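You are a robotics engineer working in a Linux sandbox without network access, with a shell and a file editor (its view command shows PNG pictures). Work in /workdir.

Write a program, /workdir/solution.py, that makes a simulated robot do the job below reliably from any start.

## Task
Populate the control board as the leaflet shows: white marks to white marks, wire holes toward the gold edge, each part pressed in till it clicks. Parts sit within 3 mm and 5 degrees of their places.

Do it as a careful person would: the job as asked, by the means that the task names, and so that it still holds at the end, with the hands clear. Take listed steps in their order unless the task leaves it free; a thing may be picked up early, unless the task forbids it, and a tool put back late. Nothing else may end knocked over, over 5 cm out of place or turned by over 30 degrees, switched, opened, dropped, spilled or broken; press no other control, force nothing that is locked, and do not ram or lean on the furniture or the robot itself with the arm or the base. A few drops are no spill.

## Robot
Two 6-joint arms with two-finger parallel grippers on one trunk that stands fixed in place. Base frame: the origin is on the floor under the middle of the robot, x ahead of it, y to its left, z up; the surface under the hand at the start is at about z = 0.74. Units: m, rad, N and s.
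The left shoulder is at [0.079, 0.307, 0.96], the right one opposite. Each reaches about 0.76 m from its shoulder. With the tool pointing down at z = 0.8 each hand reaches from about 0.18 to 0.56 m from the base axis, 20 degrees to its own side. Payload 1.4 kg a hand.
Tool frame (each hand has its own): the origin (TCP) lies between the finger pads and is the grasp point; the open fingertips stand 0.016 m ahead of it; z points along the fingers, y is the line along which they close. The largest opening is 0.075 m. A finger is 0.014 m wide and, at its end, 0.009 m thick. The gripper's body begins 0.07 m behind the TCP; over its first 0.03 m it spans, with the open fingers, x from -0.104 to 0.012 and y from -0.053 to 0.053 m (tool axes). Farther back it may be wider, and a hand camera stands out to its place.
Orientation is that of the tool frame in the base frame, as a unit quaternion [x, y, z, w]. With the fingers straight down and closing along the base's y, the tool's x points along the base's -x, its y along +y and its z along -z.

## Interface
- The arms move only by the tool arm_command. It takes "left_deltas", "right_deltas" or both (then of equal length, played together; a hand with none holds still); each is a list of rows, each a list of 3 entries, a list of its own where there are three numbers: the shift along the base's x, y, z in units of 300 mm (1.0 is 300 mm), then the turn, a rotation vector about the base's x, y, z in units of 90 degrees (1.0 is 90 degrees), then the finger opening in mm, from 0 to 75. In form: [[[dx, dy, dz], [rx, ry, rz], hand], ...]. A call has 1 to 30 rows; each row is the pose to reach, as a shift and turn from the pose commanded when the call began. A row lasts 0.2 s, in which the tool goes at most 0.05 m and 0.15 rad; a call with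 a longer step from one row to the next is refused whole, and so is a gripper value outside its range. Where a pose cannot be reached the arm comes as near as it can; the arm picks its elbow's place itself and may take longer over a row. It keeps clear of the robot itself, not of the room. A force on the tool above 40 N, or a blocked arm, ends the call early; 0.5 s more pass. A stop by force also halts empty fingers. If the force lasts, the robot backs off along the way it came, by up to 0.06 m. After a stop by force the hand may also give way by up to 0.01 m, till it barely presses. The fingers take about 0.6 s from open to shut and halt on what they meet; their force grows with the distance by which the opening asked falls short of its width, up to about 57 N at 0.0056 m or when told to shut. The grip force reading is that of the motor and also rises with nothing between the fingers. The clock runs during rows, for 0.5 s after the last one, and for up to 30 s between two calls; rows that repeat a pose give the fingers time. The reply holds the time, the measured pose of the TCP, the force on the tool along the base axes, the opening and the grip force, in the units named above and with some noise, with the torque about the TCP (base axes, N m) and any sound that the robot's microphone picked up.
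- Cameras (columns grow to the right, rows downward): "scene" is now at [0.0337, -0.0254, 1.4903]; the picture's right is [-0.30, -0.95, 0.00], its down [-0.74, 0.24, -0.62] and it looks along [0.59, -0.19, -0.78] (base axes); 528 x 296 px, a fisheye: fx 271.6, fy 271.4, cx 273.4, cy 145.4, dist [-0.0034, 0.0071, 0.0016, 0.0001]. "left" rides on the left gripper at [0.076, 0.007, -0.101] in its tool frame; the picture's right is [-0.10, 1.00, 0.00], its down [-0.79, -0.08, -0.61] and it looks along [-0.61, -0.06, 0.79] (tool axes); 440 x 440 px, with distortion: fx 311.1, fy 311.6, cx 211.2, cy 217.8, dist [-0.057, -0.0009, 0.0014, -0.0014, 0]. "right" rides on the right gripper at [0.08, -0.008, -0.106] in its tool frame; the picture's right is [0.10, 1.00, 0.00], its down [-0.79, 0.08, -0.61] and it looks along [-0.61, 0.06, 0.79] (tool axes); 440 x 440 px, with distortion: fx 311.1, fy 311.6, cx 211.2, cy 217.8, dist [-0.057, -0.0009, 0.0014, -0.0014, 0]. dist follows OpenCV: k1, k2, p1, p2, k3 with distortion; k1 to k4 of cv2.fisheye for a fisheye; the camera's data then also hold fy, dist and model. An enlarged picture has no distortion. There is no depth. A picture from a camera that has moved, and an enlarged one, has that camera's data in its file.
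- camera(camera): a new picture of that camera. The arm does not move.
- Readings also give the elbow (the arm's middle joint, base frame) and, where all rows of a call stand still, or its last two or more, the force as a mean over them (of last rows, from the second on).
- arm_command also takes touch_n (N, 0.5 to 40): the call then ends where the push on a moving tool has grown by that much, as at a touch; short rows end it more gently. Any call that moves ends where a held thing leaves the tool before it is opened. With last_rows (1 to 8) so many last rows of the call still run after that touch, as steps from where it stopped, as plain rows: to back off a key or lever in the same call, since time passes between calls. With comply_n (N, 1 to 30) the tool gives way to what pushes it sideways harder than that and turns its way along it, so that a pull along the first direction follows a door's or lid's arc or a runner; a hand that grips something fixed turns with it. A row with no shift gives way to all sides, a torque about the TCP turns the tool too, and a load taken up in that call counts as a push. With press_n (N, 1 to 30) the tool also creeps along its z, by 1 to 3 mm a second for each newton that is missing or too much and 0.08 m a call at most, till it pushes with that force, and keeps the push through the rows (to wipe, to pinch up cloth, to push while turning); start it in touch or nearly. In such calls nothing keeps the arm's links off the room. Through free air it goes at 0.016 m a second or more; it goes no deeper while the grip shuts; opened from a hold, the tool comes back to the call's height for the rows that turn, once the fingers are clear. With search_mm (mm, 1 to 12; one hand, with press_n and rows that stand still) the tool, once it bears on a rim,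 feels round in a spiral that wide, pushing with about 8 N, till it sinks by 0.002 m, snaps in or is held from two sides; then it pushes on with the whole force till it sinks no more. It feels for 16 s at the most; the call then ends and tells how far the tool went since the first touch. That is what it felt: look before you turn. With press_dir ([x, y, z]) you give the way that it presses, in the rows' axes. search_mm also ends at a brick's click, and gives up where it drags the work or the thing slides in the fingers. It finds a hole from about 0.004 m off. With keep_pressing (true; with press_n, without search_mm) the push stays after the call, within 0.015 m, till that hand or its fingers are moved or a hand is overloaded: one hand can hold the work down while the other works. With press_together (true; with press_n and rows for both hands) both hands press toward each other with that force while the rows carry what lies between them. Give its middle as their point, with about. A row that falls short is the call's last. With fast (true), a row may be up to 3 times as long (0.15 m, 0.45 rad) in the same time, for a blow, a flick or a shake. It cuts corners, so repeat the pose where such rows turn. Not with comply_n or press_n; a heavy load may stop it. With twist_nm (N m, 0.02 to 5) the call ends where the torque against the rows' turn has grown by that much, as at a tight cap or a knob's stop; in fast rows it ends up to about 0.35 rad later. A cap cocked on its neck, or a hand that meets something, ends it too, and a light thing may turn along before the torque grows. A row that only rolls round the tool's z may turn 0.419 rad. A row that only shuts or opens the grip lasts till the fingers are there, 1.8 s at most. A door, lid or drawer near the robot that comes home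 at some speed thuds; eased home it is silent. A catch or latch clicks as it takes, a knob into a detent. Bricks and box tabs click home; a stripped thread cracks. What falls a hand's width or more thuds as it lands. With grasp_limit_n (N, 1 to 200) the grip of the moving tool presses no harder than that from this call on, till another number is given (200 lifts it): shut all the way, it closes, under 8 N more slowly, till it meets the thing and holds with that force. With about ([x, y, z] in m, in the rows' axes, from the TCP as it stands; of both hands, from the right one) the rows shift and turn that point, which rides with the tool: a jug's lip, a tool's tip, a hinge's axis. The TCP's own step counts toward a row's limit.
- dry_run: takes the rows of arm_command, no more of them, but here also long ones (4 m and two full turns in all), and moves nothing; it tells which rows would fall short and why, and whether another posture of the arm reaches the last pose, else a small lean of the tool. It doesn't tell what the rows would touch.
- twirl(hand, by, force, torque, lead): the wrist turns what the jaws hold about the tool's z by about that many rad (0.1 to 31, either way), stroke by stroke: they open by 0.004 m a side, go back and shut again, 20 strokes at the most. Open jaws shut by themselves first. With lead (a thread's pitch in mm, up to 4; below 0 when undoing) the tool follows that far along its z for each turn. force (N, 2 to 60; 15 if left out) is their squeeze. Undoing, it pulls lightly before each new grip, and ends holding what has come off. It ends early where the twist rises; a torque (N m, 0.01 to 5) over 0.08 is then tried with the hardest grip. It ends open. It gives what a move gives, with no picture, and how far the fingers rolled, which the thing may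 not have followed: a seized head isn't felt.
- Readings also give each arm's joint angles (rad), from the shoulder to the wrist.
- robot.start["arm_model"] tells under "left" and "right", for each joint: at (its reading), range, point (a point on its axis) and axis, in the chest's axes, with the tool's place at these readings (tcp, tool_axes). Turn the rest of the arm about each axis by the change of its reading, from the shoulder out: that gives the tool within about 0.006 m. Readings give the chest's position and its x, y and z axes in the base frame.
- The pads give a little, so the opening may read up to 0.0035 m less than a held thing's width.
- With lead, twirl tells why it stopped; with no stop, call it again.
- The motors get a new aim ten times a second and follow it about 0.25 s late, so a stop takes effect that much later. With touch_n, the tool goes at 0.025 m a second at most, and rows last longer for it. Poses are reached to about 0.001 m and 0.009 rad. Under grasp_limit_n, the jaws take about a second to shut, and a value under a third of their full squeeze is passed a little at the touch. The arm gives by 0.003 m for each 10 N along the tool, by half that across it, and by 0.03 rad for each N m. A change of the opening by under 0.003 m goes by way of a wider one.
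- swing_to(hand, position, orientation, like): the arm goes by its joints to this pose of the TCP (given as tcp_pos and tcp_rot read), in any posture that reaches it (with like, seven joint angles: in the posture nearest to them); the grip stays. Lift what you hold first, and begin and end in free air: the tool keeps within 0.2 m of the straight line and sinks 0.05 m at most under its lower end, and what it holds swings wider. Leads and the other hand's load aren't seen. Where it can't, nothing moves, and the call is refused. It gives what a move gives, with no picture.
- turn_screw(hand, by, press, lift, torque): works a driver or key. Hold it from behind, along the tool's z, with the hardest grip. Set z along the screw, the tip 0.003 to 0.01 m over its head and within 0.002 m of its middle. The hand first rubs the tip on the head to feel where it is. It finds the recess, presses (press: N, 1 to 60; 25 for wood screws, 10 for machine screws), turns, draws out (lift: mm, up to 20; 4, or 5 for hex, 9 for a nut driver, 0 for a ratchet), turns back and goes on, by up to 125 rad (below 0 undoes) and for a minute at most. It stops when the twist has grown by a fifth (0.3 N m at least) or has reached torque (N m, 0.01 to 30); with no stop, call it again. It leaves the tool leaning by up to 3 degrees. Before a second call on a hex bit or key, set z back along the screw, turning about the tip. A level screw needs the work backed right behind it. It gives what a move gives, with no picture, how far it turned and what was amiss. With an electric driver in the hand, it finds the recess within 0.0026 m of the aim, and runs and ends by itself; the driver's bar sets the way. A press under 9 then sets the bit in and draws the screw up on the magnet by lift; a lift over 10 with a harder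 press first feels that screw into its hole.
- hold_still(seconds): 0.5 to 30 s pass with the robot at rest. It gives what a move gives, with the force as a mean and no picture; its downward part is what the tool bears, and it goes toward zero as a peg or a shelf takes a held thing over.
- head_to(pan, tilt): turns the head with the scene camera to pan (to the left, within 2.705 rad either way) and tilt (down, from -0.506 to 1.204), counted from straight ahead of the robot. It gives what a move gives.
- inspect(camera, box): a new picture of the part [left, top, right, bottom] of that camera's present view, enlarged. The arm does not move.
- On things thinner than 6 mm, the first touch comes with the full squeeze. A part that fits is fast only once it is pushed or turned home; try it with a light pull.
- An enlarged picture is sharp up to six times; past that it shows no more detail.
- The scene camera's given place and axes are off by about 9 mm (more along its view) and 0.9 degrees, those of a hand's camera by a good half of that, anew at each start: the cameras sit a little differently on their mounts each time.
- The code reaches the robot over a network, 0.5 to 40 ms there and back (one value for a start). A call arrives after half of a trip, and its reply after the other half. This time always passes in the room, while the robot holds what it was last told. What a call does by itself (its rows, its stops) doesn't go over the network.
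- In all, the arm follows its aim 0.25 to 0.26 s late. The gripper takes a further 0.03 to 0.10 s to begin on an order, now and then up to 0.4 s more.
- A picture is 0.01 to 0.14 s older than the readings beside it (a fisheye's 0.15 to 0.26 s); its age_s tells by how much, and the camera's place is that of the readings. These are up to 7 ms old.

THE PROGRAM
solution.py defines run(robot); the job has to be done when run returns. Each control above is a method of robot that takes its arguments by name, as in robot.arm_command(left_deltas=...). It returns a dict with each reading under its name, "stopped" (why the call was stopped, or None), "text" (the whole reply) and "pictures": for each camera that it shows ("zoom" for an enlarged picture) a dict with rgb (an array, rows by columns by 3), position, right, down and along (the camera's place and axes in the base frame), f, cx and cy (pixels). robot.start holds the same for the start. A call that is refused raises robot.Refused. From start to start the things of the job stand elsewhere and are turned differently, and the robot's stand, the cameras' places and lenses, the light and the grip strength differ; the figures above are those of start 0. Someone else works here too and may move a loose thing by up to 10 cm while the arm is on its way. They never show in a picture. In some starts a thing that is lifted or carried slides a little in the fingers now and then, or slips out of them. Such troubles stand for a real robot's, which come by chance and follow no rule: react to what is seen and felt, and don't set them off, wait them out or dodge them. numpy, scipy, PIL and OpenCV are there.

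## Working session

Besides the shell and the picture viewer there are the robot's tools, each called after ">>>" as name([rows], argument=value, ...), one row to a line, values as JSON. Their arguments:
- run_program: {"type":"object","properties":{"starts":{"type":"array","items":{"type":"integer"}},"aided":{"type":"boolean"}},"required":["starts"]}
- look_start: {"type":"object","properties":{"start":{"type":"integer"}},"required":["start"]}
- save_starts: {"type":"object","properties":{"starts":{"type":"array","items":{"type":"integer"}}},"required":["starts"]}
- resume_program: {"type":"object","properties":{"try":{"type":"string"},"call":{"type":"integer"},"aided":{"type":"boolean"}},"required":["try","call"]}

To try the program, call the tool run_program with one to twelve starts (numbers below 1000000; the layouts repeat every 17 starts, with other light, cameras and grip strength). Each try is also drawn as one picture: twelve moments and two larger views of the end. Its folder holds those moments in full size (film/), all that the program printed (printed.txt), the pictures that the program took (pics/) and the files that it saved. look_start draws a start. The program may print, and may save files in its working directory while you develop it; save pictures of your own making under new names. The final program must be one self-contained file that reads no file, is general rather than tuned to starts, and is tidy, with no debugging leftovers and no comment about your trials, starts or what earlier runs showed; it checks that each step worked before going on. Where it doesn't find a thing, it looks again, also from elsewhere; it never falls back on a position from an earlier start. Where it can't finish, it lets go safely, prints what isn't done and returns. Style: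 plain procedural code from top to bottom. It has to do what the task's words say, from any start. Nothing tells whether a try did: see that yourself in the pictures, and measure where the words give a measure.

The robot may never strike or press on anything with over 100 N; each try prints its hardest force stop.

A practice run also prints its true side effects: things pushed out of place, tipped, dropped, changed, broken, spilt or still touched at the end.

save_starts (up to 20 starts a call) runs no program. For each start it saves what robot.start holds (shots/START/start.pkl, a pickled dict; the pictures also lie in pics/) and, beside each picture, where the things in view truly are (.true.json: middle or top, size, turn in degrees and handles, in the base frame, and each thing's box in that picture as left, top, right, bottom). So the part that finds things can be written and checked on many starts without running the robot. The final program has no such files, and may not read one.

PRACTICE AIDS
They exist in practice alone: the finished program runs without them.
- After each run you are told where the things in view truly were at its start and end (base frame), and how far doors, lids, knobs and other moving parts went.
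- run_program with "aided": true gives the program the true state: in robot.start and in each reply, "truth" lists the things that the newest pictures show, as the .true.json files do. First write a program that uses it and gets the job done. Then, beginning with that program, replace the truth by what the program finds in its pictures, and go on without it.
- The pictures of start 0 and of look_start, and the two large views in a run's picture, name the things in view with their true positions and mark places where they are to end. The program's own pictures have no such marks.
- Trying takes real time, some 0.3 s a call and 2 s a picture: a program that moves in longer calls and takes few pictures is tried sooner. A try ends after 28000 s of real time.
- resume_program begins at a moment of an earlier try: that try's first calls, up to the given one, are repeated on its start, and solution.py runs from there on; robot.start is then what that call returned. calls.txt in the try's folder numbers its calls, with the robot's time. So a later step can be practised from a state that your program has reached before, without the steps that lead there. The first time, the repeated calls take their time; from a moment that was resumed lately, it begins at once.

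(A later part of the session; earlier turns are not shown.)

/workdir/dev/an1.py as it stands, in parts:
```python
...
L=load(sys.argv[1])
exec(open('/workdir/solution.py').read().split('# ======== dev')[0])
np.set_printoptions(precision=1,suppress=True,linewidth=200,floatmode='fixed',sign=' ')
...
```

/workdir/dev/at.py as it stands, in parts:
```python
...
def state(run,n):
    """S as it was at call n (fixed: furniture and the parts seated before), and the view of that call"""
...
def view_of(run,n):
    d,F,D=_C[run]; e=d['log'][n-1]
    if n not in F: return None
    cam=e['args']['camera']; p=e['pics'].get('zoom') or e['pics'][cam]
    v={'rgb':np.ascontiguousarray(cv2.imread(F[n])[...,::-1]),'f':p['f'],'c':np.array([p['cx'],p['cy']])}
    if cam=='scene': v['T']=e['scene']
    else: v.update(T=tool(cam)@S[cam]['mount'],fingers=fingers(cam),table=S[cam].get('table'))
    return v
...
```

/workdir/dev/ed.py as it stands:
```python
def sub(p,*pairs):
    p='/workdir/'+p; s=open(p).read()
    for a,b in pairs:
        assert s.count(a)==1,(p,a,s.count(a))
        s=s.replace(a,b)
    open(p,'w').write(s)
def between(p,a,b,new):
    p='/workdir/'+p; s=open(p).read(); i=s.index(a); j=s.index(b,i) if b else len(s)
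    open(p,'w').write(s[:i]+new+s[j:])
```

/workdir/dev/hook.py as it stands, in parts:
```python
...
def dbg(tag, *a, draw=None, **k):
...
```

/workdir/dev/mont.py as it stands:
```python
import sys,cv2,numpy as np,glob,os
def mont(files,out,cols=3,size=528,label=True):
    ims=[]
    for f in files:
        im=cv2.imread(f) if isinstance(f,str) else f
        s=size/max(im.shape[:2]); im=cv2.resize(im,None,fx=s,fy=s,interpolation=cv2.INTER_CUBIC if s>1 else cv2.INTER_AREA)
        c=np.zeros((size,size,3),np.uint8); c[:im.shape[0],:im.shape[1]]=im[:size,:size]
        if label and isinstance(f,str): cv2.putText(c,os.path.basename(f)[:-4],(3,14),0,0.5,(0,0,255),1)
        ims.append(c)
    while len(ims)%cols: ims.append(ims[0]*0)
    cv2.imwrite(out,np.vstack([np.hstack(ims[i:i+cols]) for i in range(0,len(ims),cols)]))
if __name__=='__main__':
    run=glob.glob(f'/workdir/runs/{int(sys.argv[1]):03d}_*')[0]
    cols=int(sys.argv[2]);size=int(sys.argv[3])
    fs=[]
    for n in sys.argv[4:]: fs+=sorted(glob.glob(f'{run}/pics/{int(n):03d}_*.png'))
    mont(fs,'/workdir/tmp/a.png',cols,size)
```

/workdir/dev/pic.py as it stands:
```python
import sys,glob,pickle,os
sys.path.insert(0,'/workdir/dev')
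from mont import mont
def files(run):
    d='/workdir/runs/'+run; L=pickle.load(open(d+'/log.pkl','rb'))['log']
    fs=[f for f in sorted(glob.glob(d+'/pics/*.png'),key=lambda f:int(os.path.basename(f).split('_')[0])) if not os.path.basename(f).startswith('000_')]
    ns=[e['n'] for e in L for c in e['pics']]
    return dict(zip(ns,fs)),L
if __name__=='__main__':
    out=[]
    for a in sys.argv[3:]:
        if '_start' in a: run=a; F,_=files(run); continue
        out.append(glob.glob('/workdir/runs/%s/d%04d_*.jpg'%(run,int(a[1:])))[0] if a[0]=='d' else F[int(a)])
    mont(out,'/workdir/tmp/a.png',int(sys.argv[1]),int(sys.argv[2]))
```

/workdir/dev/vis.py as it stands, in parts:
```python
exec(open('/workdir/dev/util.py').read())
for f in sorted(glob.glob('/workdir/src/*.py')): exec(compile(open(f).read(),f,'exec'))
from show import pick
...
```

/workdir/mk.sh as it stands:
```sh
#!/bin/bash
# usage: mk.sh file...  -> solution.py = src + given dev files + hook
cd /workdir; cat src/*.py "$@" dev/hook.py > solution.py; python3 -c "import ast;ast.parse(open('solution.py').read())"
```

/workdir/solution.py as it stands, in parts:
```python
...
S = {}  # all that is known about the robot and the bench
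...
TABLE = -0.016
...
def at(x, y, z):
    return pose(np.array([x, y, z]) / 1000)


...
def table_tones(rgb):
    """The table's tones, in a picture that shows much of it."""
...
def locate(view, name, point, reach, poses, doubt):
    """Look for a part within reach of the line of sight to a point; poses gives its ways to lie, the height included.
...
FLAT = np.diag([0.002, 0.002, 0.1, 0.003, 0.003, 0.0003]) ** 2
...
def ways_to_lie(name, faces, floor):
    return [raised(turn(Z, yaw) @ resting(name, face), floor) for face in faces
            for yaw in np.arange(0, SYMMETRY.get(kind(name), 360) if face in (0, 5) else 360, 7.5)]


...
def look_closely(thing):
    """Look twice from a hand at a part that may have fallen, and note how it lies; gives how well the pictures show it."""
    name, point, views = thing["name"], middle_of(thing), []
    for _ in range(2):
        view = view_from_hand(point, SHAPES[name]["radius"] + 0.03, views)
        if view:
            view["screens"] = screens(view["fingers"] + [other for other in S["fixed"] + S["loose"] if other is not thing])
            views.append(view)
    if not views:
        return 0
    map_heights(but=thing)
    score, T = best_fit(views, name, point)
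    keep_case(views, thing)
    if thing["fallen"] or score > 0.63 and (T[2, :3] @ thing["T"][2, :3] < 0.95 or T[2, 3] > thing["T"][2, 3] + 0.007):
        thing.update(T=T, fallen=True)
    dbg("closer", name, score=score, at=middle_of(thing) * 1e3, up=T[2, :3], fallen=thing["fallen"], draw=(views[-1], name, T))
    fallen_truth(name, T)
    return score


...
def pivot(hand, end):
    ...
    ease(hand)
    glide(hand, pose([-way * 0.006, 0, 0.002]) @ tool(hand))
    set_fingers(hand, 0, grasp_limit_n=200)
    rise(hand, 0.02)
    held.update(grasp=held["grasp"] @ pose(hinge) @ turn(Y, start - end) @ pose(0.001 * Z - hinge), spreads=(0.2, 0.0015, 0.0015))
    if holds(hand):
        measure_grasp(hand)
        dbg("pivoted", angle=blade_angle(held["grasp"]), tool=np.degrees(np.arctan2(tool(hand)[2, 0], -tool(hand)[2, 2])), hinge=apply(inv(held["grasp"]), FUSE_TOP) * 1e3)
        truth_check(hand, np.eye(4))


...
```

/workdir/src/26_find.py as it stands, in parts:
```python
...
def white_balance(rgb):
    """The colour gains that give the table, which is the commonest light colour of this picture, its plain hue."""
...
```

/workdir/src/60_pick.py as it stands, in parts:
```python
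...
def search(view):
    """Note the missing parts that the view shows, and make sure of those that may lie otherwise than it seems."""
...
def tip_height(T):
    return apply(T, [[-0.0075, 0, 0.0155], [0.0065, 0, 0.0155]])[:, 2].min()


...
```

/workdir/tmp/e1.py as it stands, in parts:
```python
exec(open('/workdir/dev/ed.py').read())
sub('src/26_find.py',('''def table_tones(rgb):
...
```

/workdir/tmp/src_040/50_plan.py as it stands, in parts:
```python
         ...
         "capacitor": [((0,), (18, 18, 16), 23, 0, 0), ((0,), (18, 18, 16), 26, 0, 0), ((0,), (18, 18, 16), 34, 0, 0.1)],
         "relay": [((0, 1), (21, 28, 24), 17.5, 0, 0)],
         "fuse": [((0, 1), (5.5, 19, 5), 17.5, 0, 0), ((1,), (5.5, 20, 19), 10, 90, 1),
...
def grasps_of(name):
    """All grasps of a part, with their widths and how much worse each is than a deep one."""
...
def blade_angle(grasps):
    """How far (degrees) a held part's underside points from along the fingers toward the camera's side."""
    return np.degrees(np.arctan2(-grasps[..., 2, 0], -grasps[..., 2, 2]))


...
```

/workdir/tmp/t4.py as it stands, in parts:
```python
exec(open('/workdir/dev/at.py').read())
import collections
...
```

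```bash
cd /workdir && python3 - <<'E'
exec(open('/workdir/dev/ed.py').read())
sub('dev/at.py',("    if cam=='scene': v['T']","    if 'gains' in S: v['rgb']=cv2.transform(v['rgb'],S['gains'][cam])\n    if cam=='scene': v['T']"))
E
cat > tmp/t1.py <<'E'
exec(open('/workdir/dev/at.py').read())
for run,n,name,p,face in (('040_start82',266,'capacitor',[0.041,0.238,-0.007],3),('040_start82',283,'capacitor',[0.041,0.240,-0.007],3)):
    v=state(run,n)
    G=white_balance(cv2.imread('/workdir/runs/%s/pics/000_left.png'%run)[...,::-1].copy()); print(np.diag(G))
    for g in (np.eye(3),G):
        w=dict(v,rgb=cv2.transform(v['rgb'],g)); w['table']=table_tones(w['rgb'])
        print(w['table'],locate(w,name,np.array(p),0.016,ways_to_lie(name,[face],TABLE),FLAT)[0])
gs=[]
for d in sorted(glob.glob('/workdir/runs/0*_start*')):
    for c in ('left','right','scene'):
        f=d+'/pics/000_%s.png'%c
        if os.path.exists(f): gs.append(np.diag(white_balance(cv2.imread(f)[...,::-1].copy())))
print(len(gs)); print(np.percentile(gs,[0,5,50,95,100],axis=0))
E
python3 tmp/t1.py
cat > dev/final.py <<'E'
"""Builds solution.py from src without the development statements."""
import ast,glob,re,sys
DEV={'dbg','note','truth_check','fallen_truth','trouble','keep_case'}
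text=''.join(open(f).read() for f in sorted(glob.glob('/workdir/src/*.py')))
lines=text.split('\n'); drop=set()
for node in ast.walk(ast.parse(text)):
    if isinstance(node,ast.Expr) and isinstance(node.value,ast.Call) and getattr(node.value.func,'id',None) in DEV:
        assert lines[node.lineno-1].lstrip().startswith(node.value.func.id),lines[node.lineno-1]
        drop|=set(range(node.lineno-1,node.end_lineno))
text='\n'.join(l for i,l in enumerate(lines) if i not in drop)
text=re.sub(r'\n{2,}(# -{20})',r'\n\n\n\1',text); text=re.sub(r'\n{4,}','\n\n\n',text).rstrip()+'\n'
tree=ast.parse(text)
used={n.id for n in ast.walk(tree) if isinstance(n,ast.Name) and isinstance(n.ctx,ast.Load)}
assert not used&DEV
for n in tree.body:
    names=[n.name] if isinstance(n,ast.FunctionDef) else [m.id for t in getattr(n,'targets',[]) for m in ast.walk(t) if isinstance(m,ast.Name)]
    for name in names:
        if name not in used and name!='run': print('unused',name)
import builtins
top={m.id for n in tree.body if not isinstance(n,ast.FunctionDef) for m in ast.walk(n) if isinstance(m,ast.Name) and isinstance(m.ctx,ast.Store)}|{n.name for n in tree.body if isinstance(n,ast.FunctionDef)}|{(a.asname or a.name) for n in tree.body if isinstance(n,(ast.Import,ast.ImportFrom)) for a in n.names}|set(dir(builtins))
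for f in tree.body:
    if isinstance(f,ast.FunctionDef):
        st={m.id for m in ast.walk(f) if isinstance(m,ast.Name) and isinstance(m.ctx,ast.Store)}|{m.arg for m in ast.walk(f) if isinstance(m,ast.arg)}|{m.name for m in ast.walk(f) if isinstance(m,ast.ExceptHandler)}
        ld={m.id for m in ast.walk(f) if isinstance(m,ast.Name) and isinstance(m.ctx,ast.Load)}
        for v in st-ld-{'_',None}: print('unused local',f.name,v)
        for v in ld-st-top: print('UNDEFINED',f.name,v)
open(sys.argv[1] if len(sys.argv)>1 else '/workdir/solution.py','w').write(text)
print(text.count('\n'),'lines; longest',max(map(len,text.split('\n'))),'; over 130:',sum(len(l)>130 for l in text.split('\n')))
E
python3 dev/final.py tmp/final.py
```

```text
[1.1748 0.9725 0.8753]
[ 3.7655 -0.0794 -0.273 ] 0.44492078
[ 4.7209 -0.0678 -0.1227] 0.8022287778616254
[1.1748 0.9725 0.8753]
[ 5.   -0.05 -0.13] 0.7307819535915182
[ 4.7647 -0.0703 -0.1252] 0.8661332731177902
122
[[0.9297 0.9725 0.8753]
 [0.9535 0.9884 0.9543]
 [1.0081 1.0009 0.9893]
 [1.054  1.0154 1.0475]
 [1.1748 1.0228 1.0785]]
2020 lines; longest 147 ; over 130: 15
```

```bash
cd /workdir && awk '$1>=317 && $1<=420' runs/040_start85/dbg.txt | cut -c1-130 | head -48; echo; awk '$1>=330 && $1<=385' runs/040_start84/dbg.txt | cut -c1-150 | head -30
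```

```text
317 left clicked=True
317 ===== orange relay
318 choice left cost=2.40 tilt=40.00 width=21.00 at=[-60. 420.  -2.]
321 seen orange relay score=0.90 shift=[-3.2  2.9 -0.4] yaw=0.16
323 down miss=[-1.3 -1.4  2.  -1.6  0.9 -0.2] height=12.00 spare=10
324 shut gap=19.70 width=21.00
330 grasp score=0.37 change=[-12.9 -78.    7.    3.6   0.3  -4. ]
333 entered miss=[ 2.  -1.   6.3] tilt=-45.53
338 board ok=False
338 entered miss=[-1.6 -0.5  6.1] tilt=-45.53
342 entered miss=[ 1.6 -2.6  6.3] tilt=-45.53
345 board ok=False
345 entered miss=[ 0.9 -1.6  6. ] tilt=-45.53
348 board ok=False
348 entered miss=[-0.1 -1.   5.5] tilt=-45.53
349 pressed force=5 miss=[ 0.8 -7.2 -1.1 -0.3 -0.4  4.7] felt=[-1.1 -0.1  5.9]
350 pressed force=12 miss=[ 0.6 -1.8 -0.2 -0.5  1.4  1.8] felt=[-1.9  1.2 12.7]
351 pressed force=19 miss=[ 3.7  3.4 -2.2 -2.6  1.5  0.3] felt=[-1.4  0.7 20.2]
352 eased miss=[-18.9  -9.3  -5.4   0.7  -1.9   6.1] felt=[ 3.5 -0.7  1.9]
355 wiggle travel=14.06
358 grasp score=0.57 change=[  6.6 241.  -14.3  -2.1   0.1   4.8]
362 entered miss=[ 0.7 -2.2  7.6] tilt=-59.35
365 board ok=False
365 entered miss=[ 0.4 -1.5  6.4] tilt=-59.35
369 board ok=False
369 entered miss=[-1.1 -1.   6.6] tilt=-59.35
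370 pressed force=5 miss=[ 2.9  2.6  4.4 -0.3  0.3  4.9] felt=[-3.2  1.1  6.1]
371 pressed force=12 miss=[14.6 13.4  9.8 -1.   0.9  1.8] felt=[-0.8 -0.4 15. ]
372 pressed force=19 miss=[23.5 28.6 11.6 -3.9  2.6 -2.1] felt=[-0.5 -1.1 21.4]
373 eased miss=[ 0.3 12.2  2.  -0.9 -1.8  5.2] felt=[0.4 0.4 0.2]
376 wiggle travel=7.93
383 set down cost=5.02 at=[-72.3 426.8   3.7] miss=[ 3.5  0.7 -0.6  1.6  1.5 -0.7]
385 layover (np.int64(236), np.int64(0), np.int64(1))
386 choice left cost=0.21 tilt=-15.00 width=21.00 at=[-60.  420.   -1.3]
389 seen orange relay score=0.97 shift=[ 3.6  0.5 -1. ] yaw=0.02
391 down miss=[ 1.3  1.7  1.9 -0.3  0.7 -0.7] height=13.50 spare=10
392 shut gap=19.60 width=21.00
396 grasp score=0.78 change=[ 2.1 -1.5 -0.9  1.5  0.2 -0.8]
399 board ok=True
399 entered miss=[ 0.1 -0.5  5.2] tilt=-14.91
400 pressed force=5 miss=[-0.7 -2.3 -0.8 -0.2 -0.4  3.2] felt=[ 1.4 -1.1  7. ]
401       ! snap None []
401 pressed force=12 miss=[-4.1 -3.4 -1.2 -0.4 -0.6 -1.5] felt=[-1.9  2.1 10.9]
402 eased miss=[-4.5 -6.9  1.1  1.   0.   0.4] felt=[-5.3  4.1 -1. ]
404 left clicked=True
404 ===== black relay
405 choice left cost=0.47 tilt=-25.03 width=21.00 at=[207.8 266.7  -1.3]
408 seen black relay score=0.91 shift=[3.7 2.2 1.1] yaw=-0.86

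330 left clicked=True
330 ===== black relay
331 choice left cost=1.06 tilt=-35.03 width=21.00 at=[194.3  88.   -1.3]
334 seen black relay score=0.88 shift=[ 1.8  0.9 -0.4] yaw=-0.84
337 down miss=[ 5.2 14.5 -5.5 -3.9  0.9 -1.5] height=7.45 spare=10
339 down again miss=[ 2.3 10.   3.  -2.   1.6 -3.3]
340 shut gap=20.00 width=21.00
345 grasp score=0.65 change=[ -3.8 -12.2  -5.9  -2.5  -0.3  -3.8]
348 board ok=True
348 entered miss=[ 0.4 -2.   5.4] tilt=-34.30
353 board ok=True
353 entered miss=[ 0.2 -0.2  6.2] tilt=-34.30
354 pressed force=5 miss=[ 6.8 -2.2 -4.6 -0.8  0.7  3. ] felt=[ 0.2 -0.6  7. ]
355 pressed force=12 miss=[10.9  2.2 -4.2 -1.9  1.7 -0.1] felt=[-1.9  1.6 13.5]
356 pressed force=19 miss=[17.4  8.5 -2.5 -2.9  3.4 -2.6] felt=[-0.5 -0.3 21.6]
357 eased miss=[-1.9 -3.4 -7.1 -0.7 -0.8  4.8] felt=[-3.6  1.   0.4]
360 wiggle travel=4.79
361 pressed force=5 miss=[ 7.3 -1.9 -5.4 -0.4  0.4  3.2] felt=[-1.5 -0.3  7.4]
362 pressed force=12 miss=[ 9.8  0.  -5.1 -1.7  1.6  0.5] felt=[-3.4  1.4 14.5]
363 pressed force=19 miss=[13.6  5.7 -5.  -3.2  2.6 -2. ] felt=[-0.2  0.3 20.4]
364 eased miss=[-5.1 -5.4 -7.7 -0.4 -0.7  4.8] felt=[-2.9  2.1  2.6]
370 stands score=0.84 miss=[0.8 1.3 4. ] turned=78.55
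370 thumb cost=0.47 tilt=-30.00
375 pressed force=5 miss=[-4.  -6.6 -0.7  1.4 -1.3  3.1] felt=[-1.6  0.4  4.6]
376 pressed force=12 miss=[-11.2  -7.5  -7.8   1.1  -3.7  -2.3] felt=[ 1.6 -2.2 13.6]
377       ! None stopped in row 4 (left hand): the arm was blocked (hand on something outside); the commanded pose is now the measured one []
377 pressed force=19 miss=[-29.2 -21.7 -10.9   3.6  -8.4   2.5] felt=[0.  0.6 0. ]
378 eased miss=[-26.1 -17.8 -10.8   2.7  -7.7   2. ] felt=[-0.6  0.   0.6]
384 stands score=0.82 miss=[ 1.2 -2.7  1.3] turned=175.49
384 thumb cost=0.47 tilt=-30.00
```

```bash
cd /workdir && awk '$1>=384 && $1<=400' runs/040_start84/dbg.txt | cut -c1-150 | head -12; python3 dev/pic.py 4 440 040_start84 d334 d345 d370 d384
```

```text
384 stands score=0.82 miss=[ 1.2 -2.7  1.3] turned=175.49
384 thumb cost=0.47 tilt=-30.00
390 pressed force=5 miss=[-3.2 -3.6 -2.   1.8  0.1  1.9] felt=[-1.6  1.   8.4]
391 pressed force=12 miss=[ 1.9 -0.8 -5.   0.8  0.5 -0.5] felt=[-0.4  0.1 13.3]
392 pressed force=19 miss=[13.7 11.3 -5.9 -2.5  2.2 -4.6] felt=[ 0.8 -1.1 20.4]
393       ! snap stopped in row 4 (left hand): the arm was blocked (hand on something outside); the commanded pose is now the measured one []
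393 pressed force=26 miss=[ 3.1  0.8 -5.  -0.1  1.2  0.5] felt=[-1.9  2.   3.2]
394 eased miss=[ 3.7  1.6 -5.  -0.2  1.4  0.4] felt=[-2.7  1.8  2.5]
397 left clicked=True
397 ===== red fuse
400 choice right cost=4.67 tilt=-35.00 width=19.00 at=[ 207.1 -345.7  -13.2]
```

View /workdir/tmp/a.png

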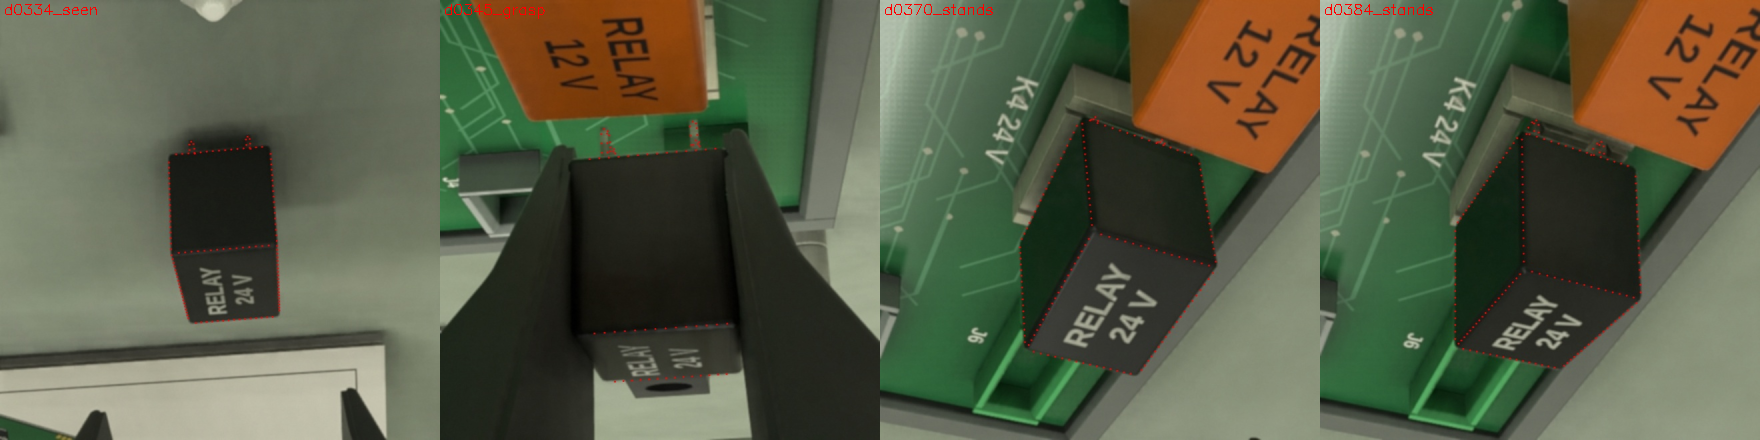

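```bash
cd /workdir && cat > tmp/t5.py <<'E'
import glob,re,collections
C=collections.defaultdict(lambda:[0,0,0])
for d in sorted(glob.glob('/workdir/runs/03[89]_start*')+glob.glob('/workdir/runs/04*_start*')):
    name=None;h=None
    for l in open(d+'/dbg.txt'):
        w=l.split()
        if w[1]=='=====': name=w[-1]
        if w[1]=='down' and 'height' in l: h=round(float(re.search(r'height=(\S+)',l)[1])); trouble=0; n=0
        if w[1]=='wiggle': trouble=1
        if w[1]=='entered': n+=1
        if w[1]=='left' and h is not None: c=C[name,h]; c[0]+=1; c[1]+=trouble; c[2]+=n; h=None
for k in sorted(C): print(k,C[k],end='; ')
E
python3 tmp/t5.py
```

```text
('capacitor', 2) [15, 1, 25]; ('capacitor', 6) [73, 10, 82]; ('capacitor', 7) [1, 0, 1]; ('capacitor', 16) [15, 2, 19]; ('chip', 6) [68, 23, 116]; ('chip', 7) [2, 0, 2]; ('display', 5) [32, 0, 41]; ('fuse', 1) [97, 5, 219]; ('fuse', 2) [2, 0, 7]; ('plug', 11) [65, 0, 115]; ('plug', 13) [1, 0, 1]; ('relay', 7) [16, 6, 52]; ('relay', 14) [118, 3, 243]; ('relay', 20) [2, 0, 5]; ('spacer', 5) [6, 0, 12]; ('spacer', 9) [58, 1, 110]; 
```

```bash
cd /workdir && python3 - <<'E'
exec(open('/workdir/dev/ed.py').read())
sub('src/50_plan.py',('(21, 28, 24), 17.5, 0, 0)','(21, 28, 17), 21, 0, 0)'))
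E
cat > tmp/t6.py <<'E'
exec(open('/workdir/dev/vis.py').read())
g,w,f=grasps_of('black relay')
for i in range(len(g)):
    if f[i]==0 and w[i]==0.021 and g[i][0,1]>0 and round(blade_angle(g[i]))in(0,35,-35,45,-45,55): print(round(blade_angle(g[i])),round(tip_height(g[i])*1e3,1),end='; ')
E
python3 tmp/t6.py; ./mk.sh; rm -rf runs/03[0-6]_start*/pics; df -h /workdir | tail -1
```

```text
55 13.5; 45 13.5; 35 13.5; 0 13.5; -35 13.5; -45 13.5; -35 10.9; -45 10.8; 55 10.9; 45 10.8; 35 10.9; /dev/vda        252G  5.7G   76G   7% /
```

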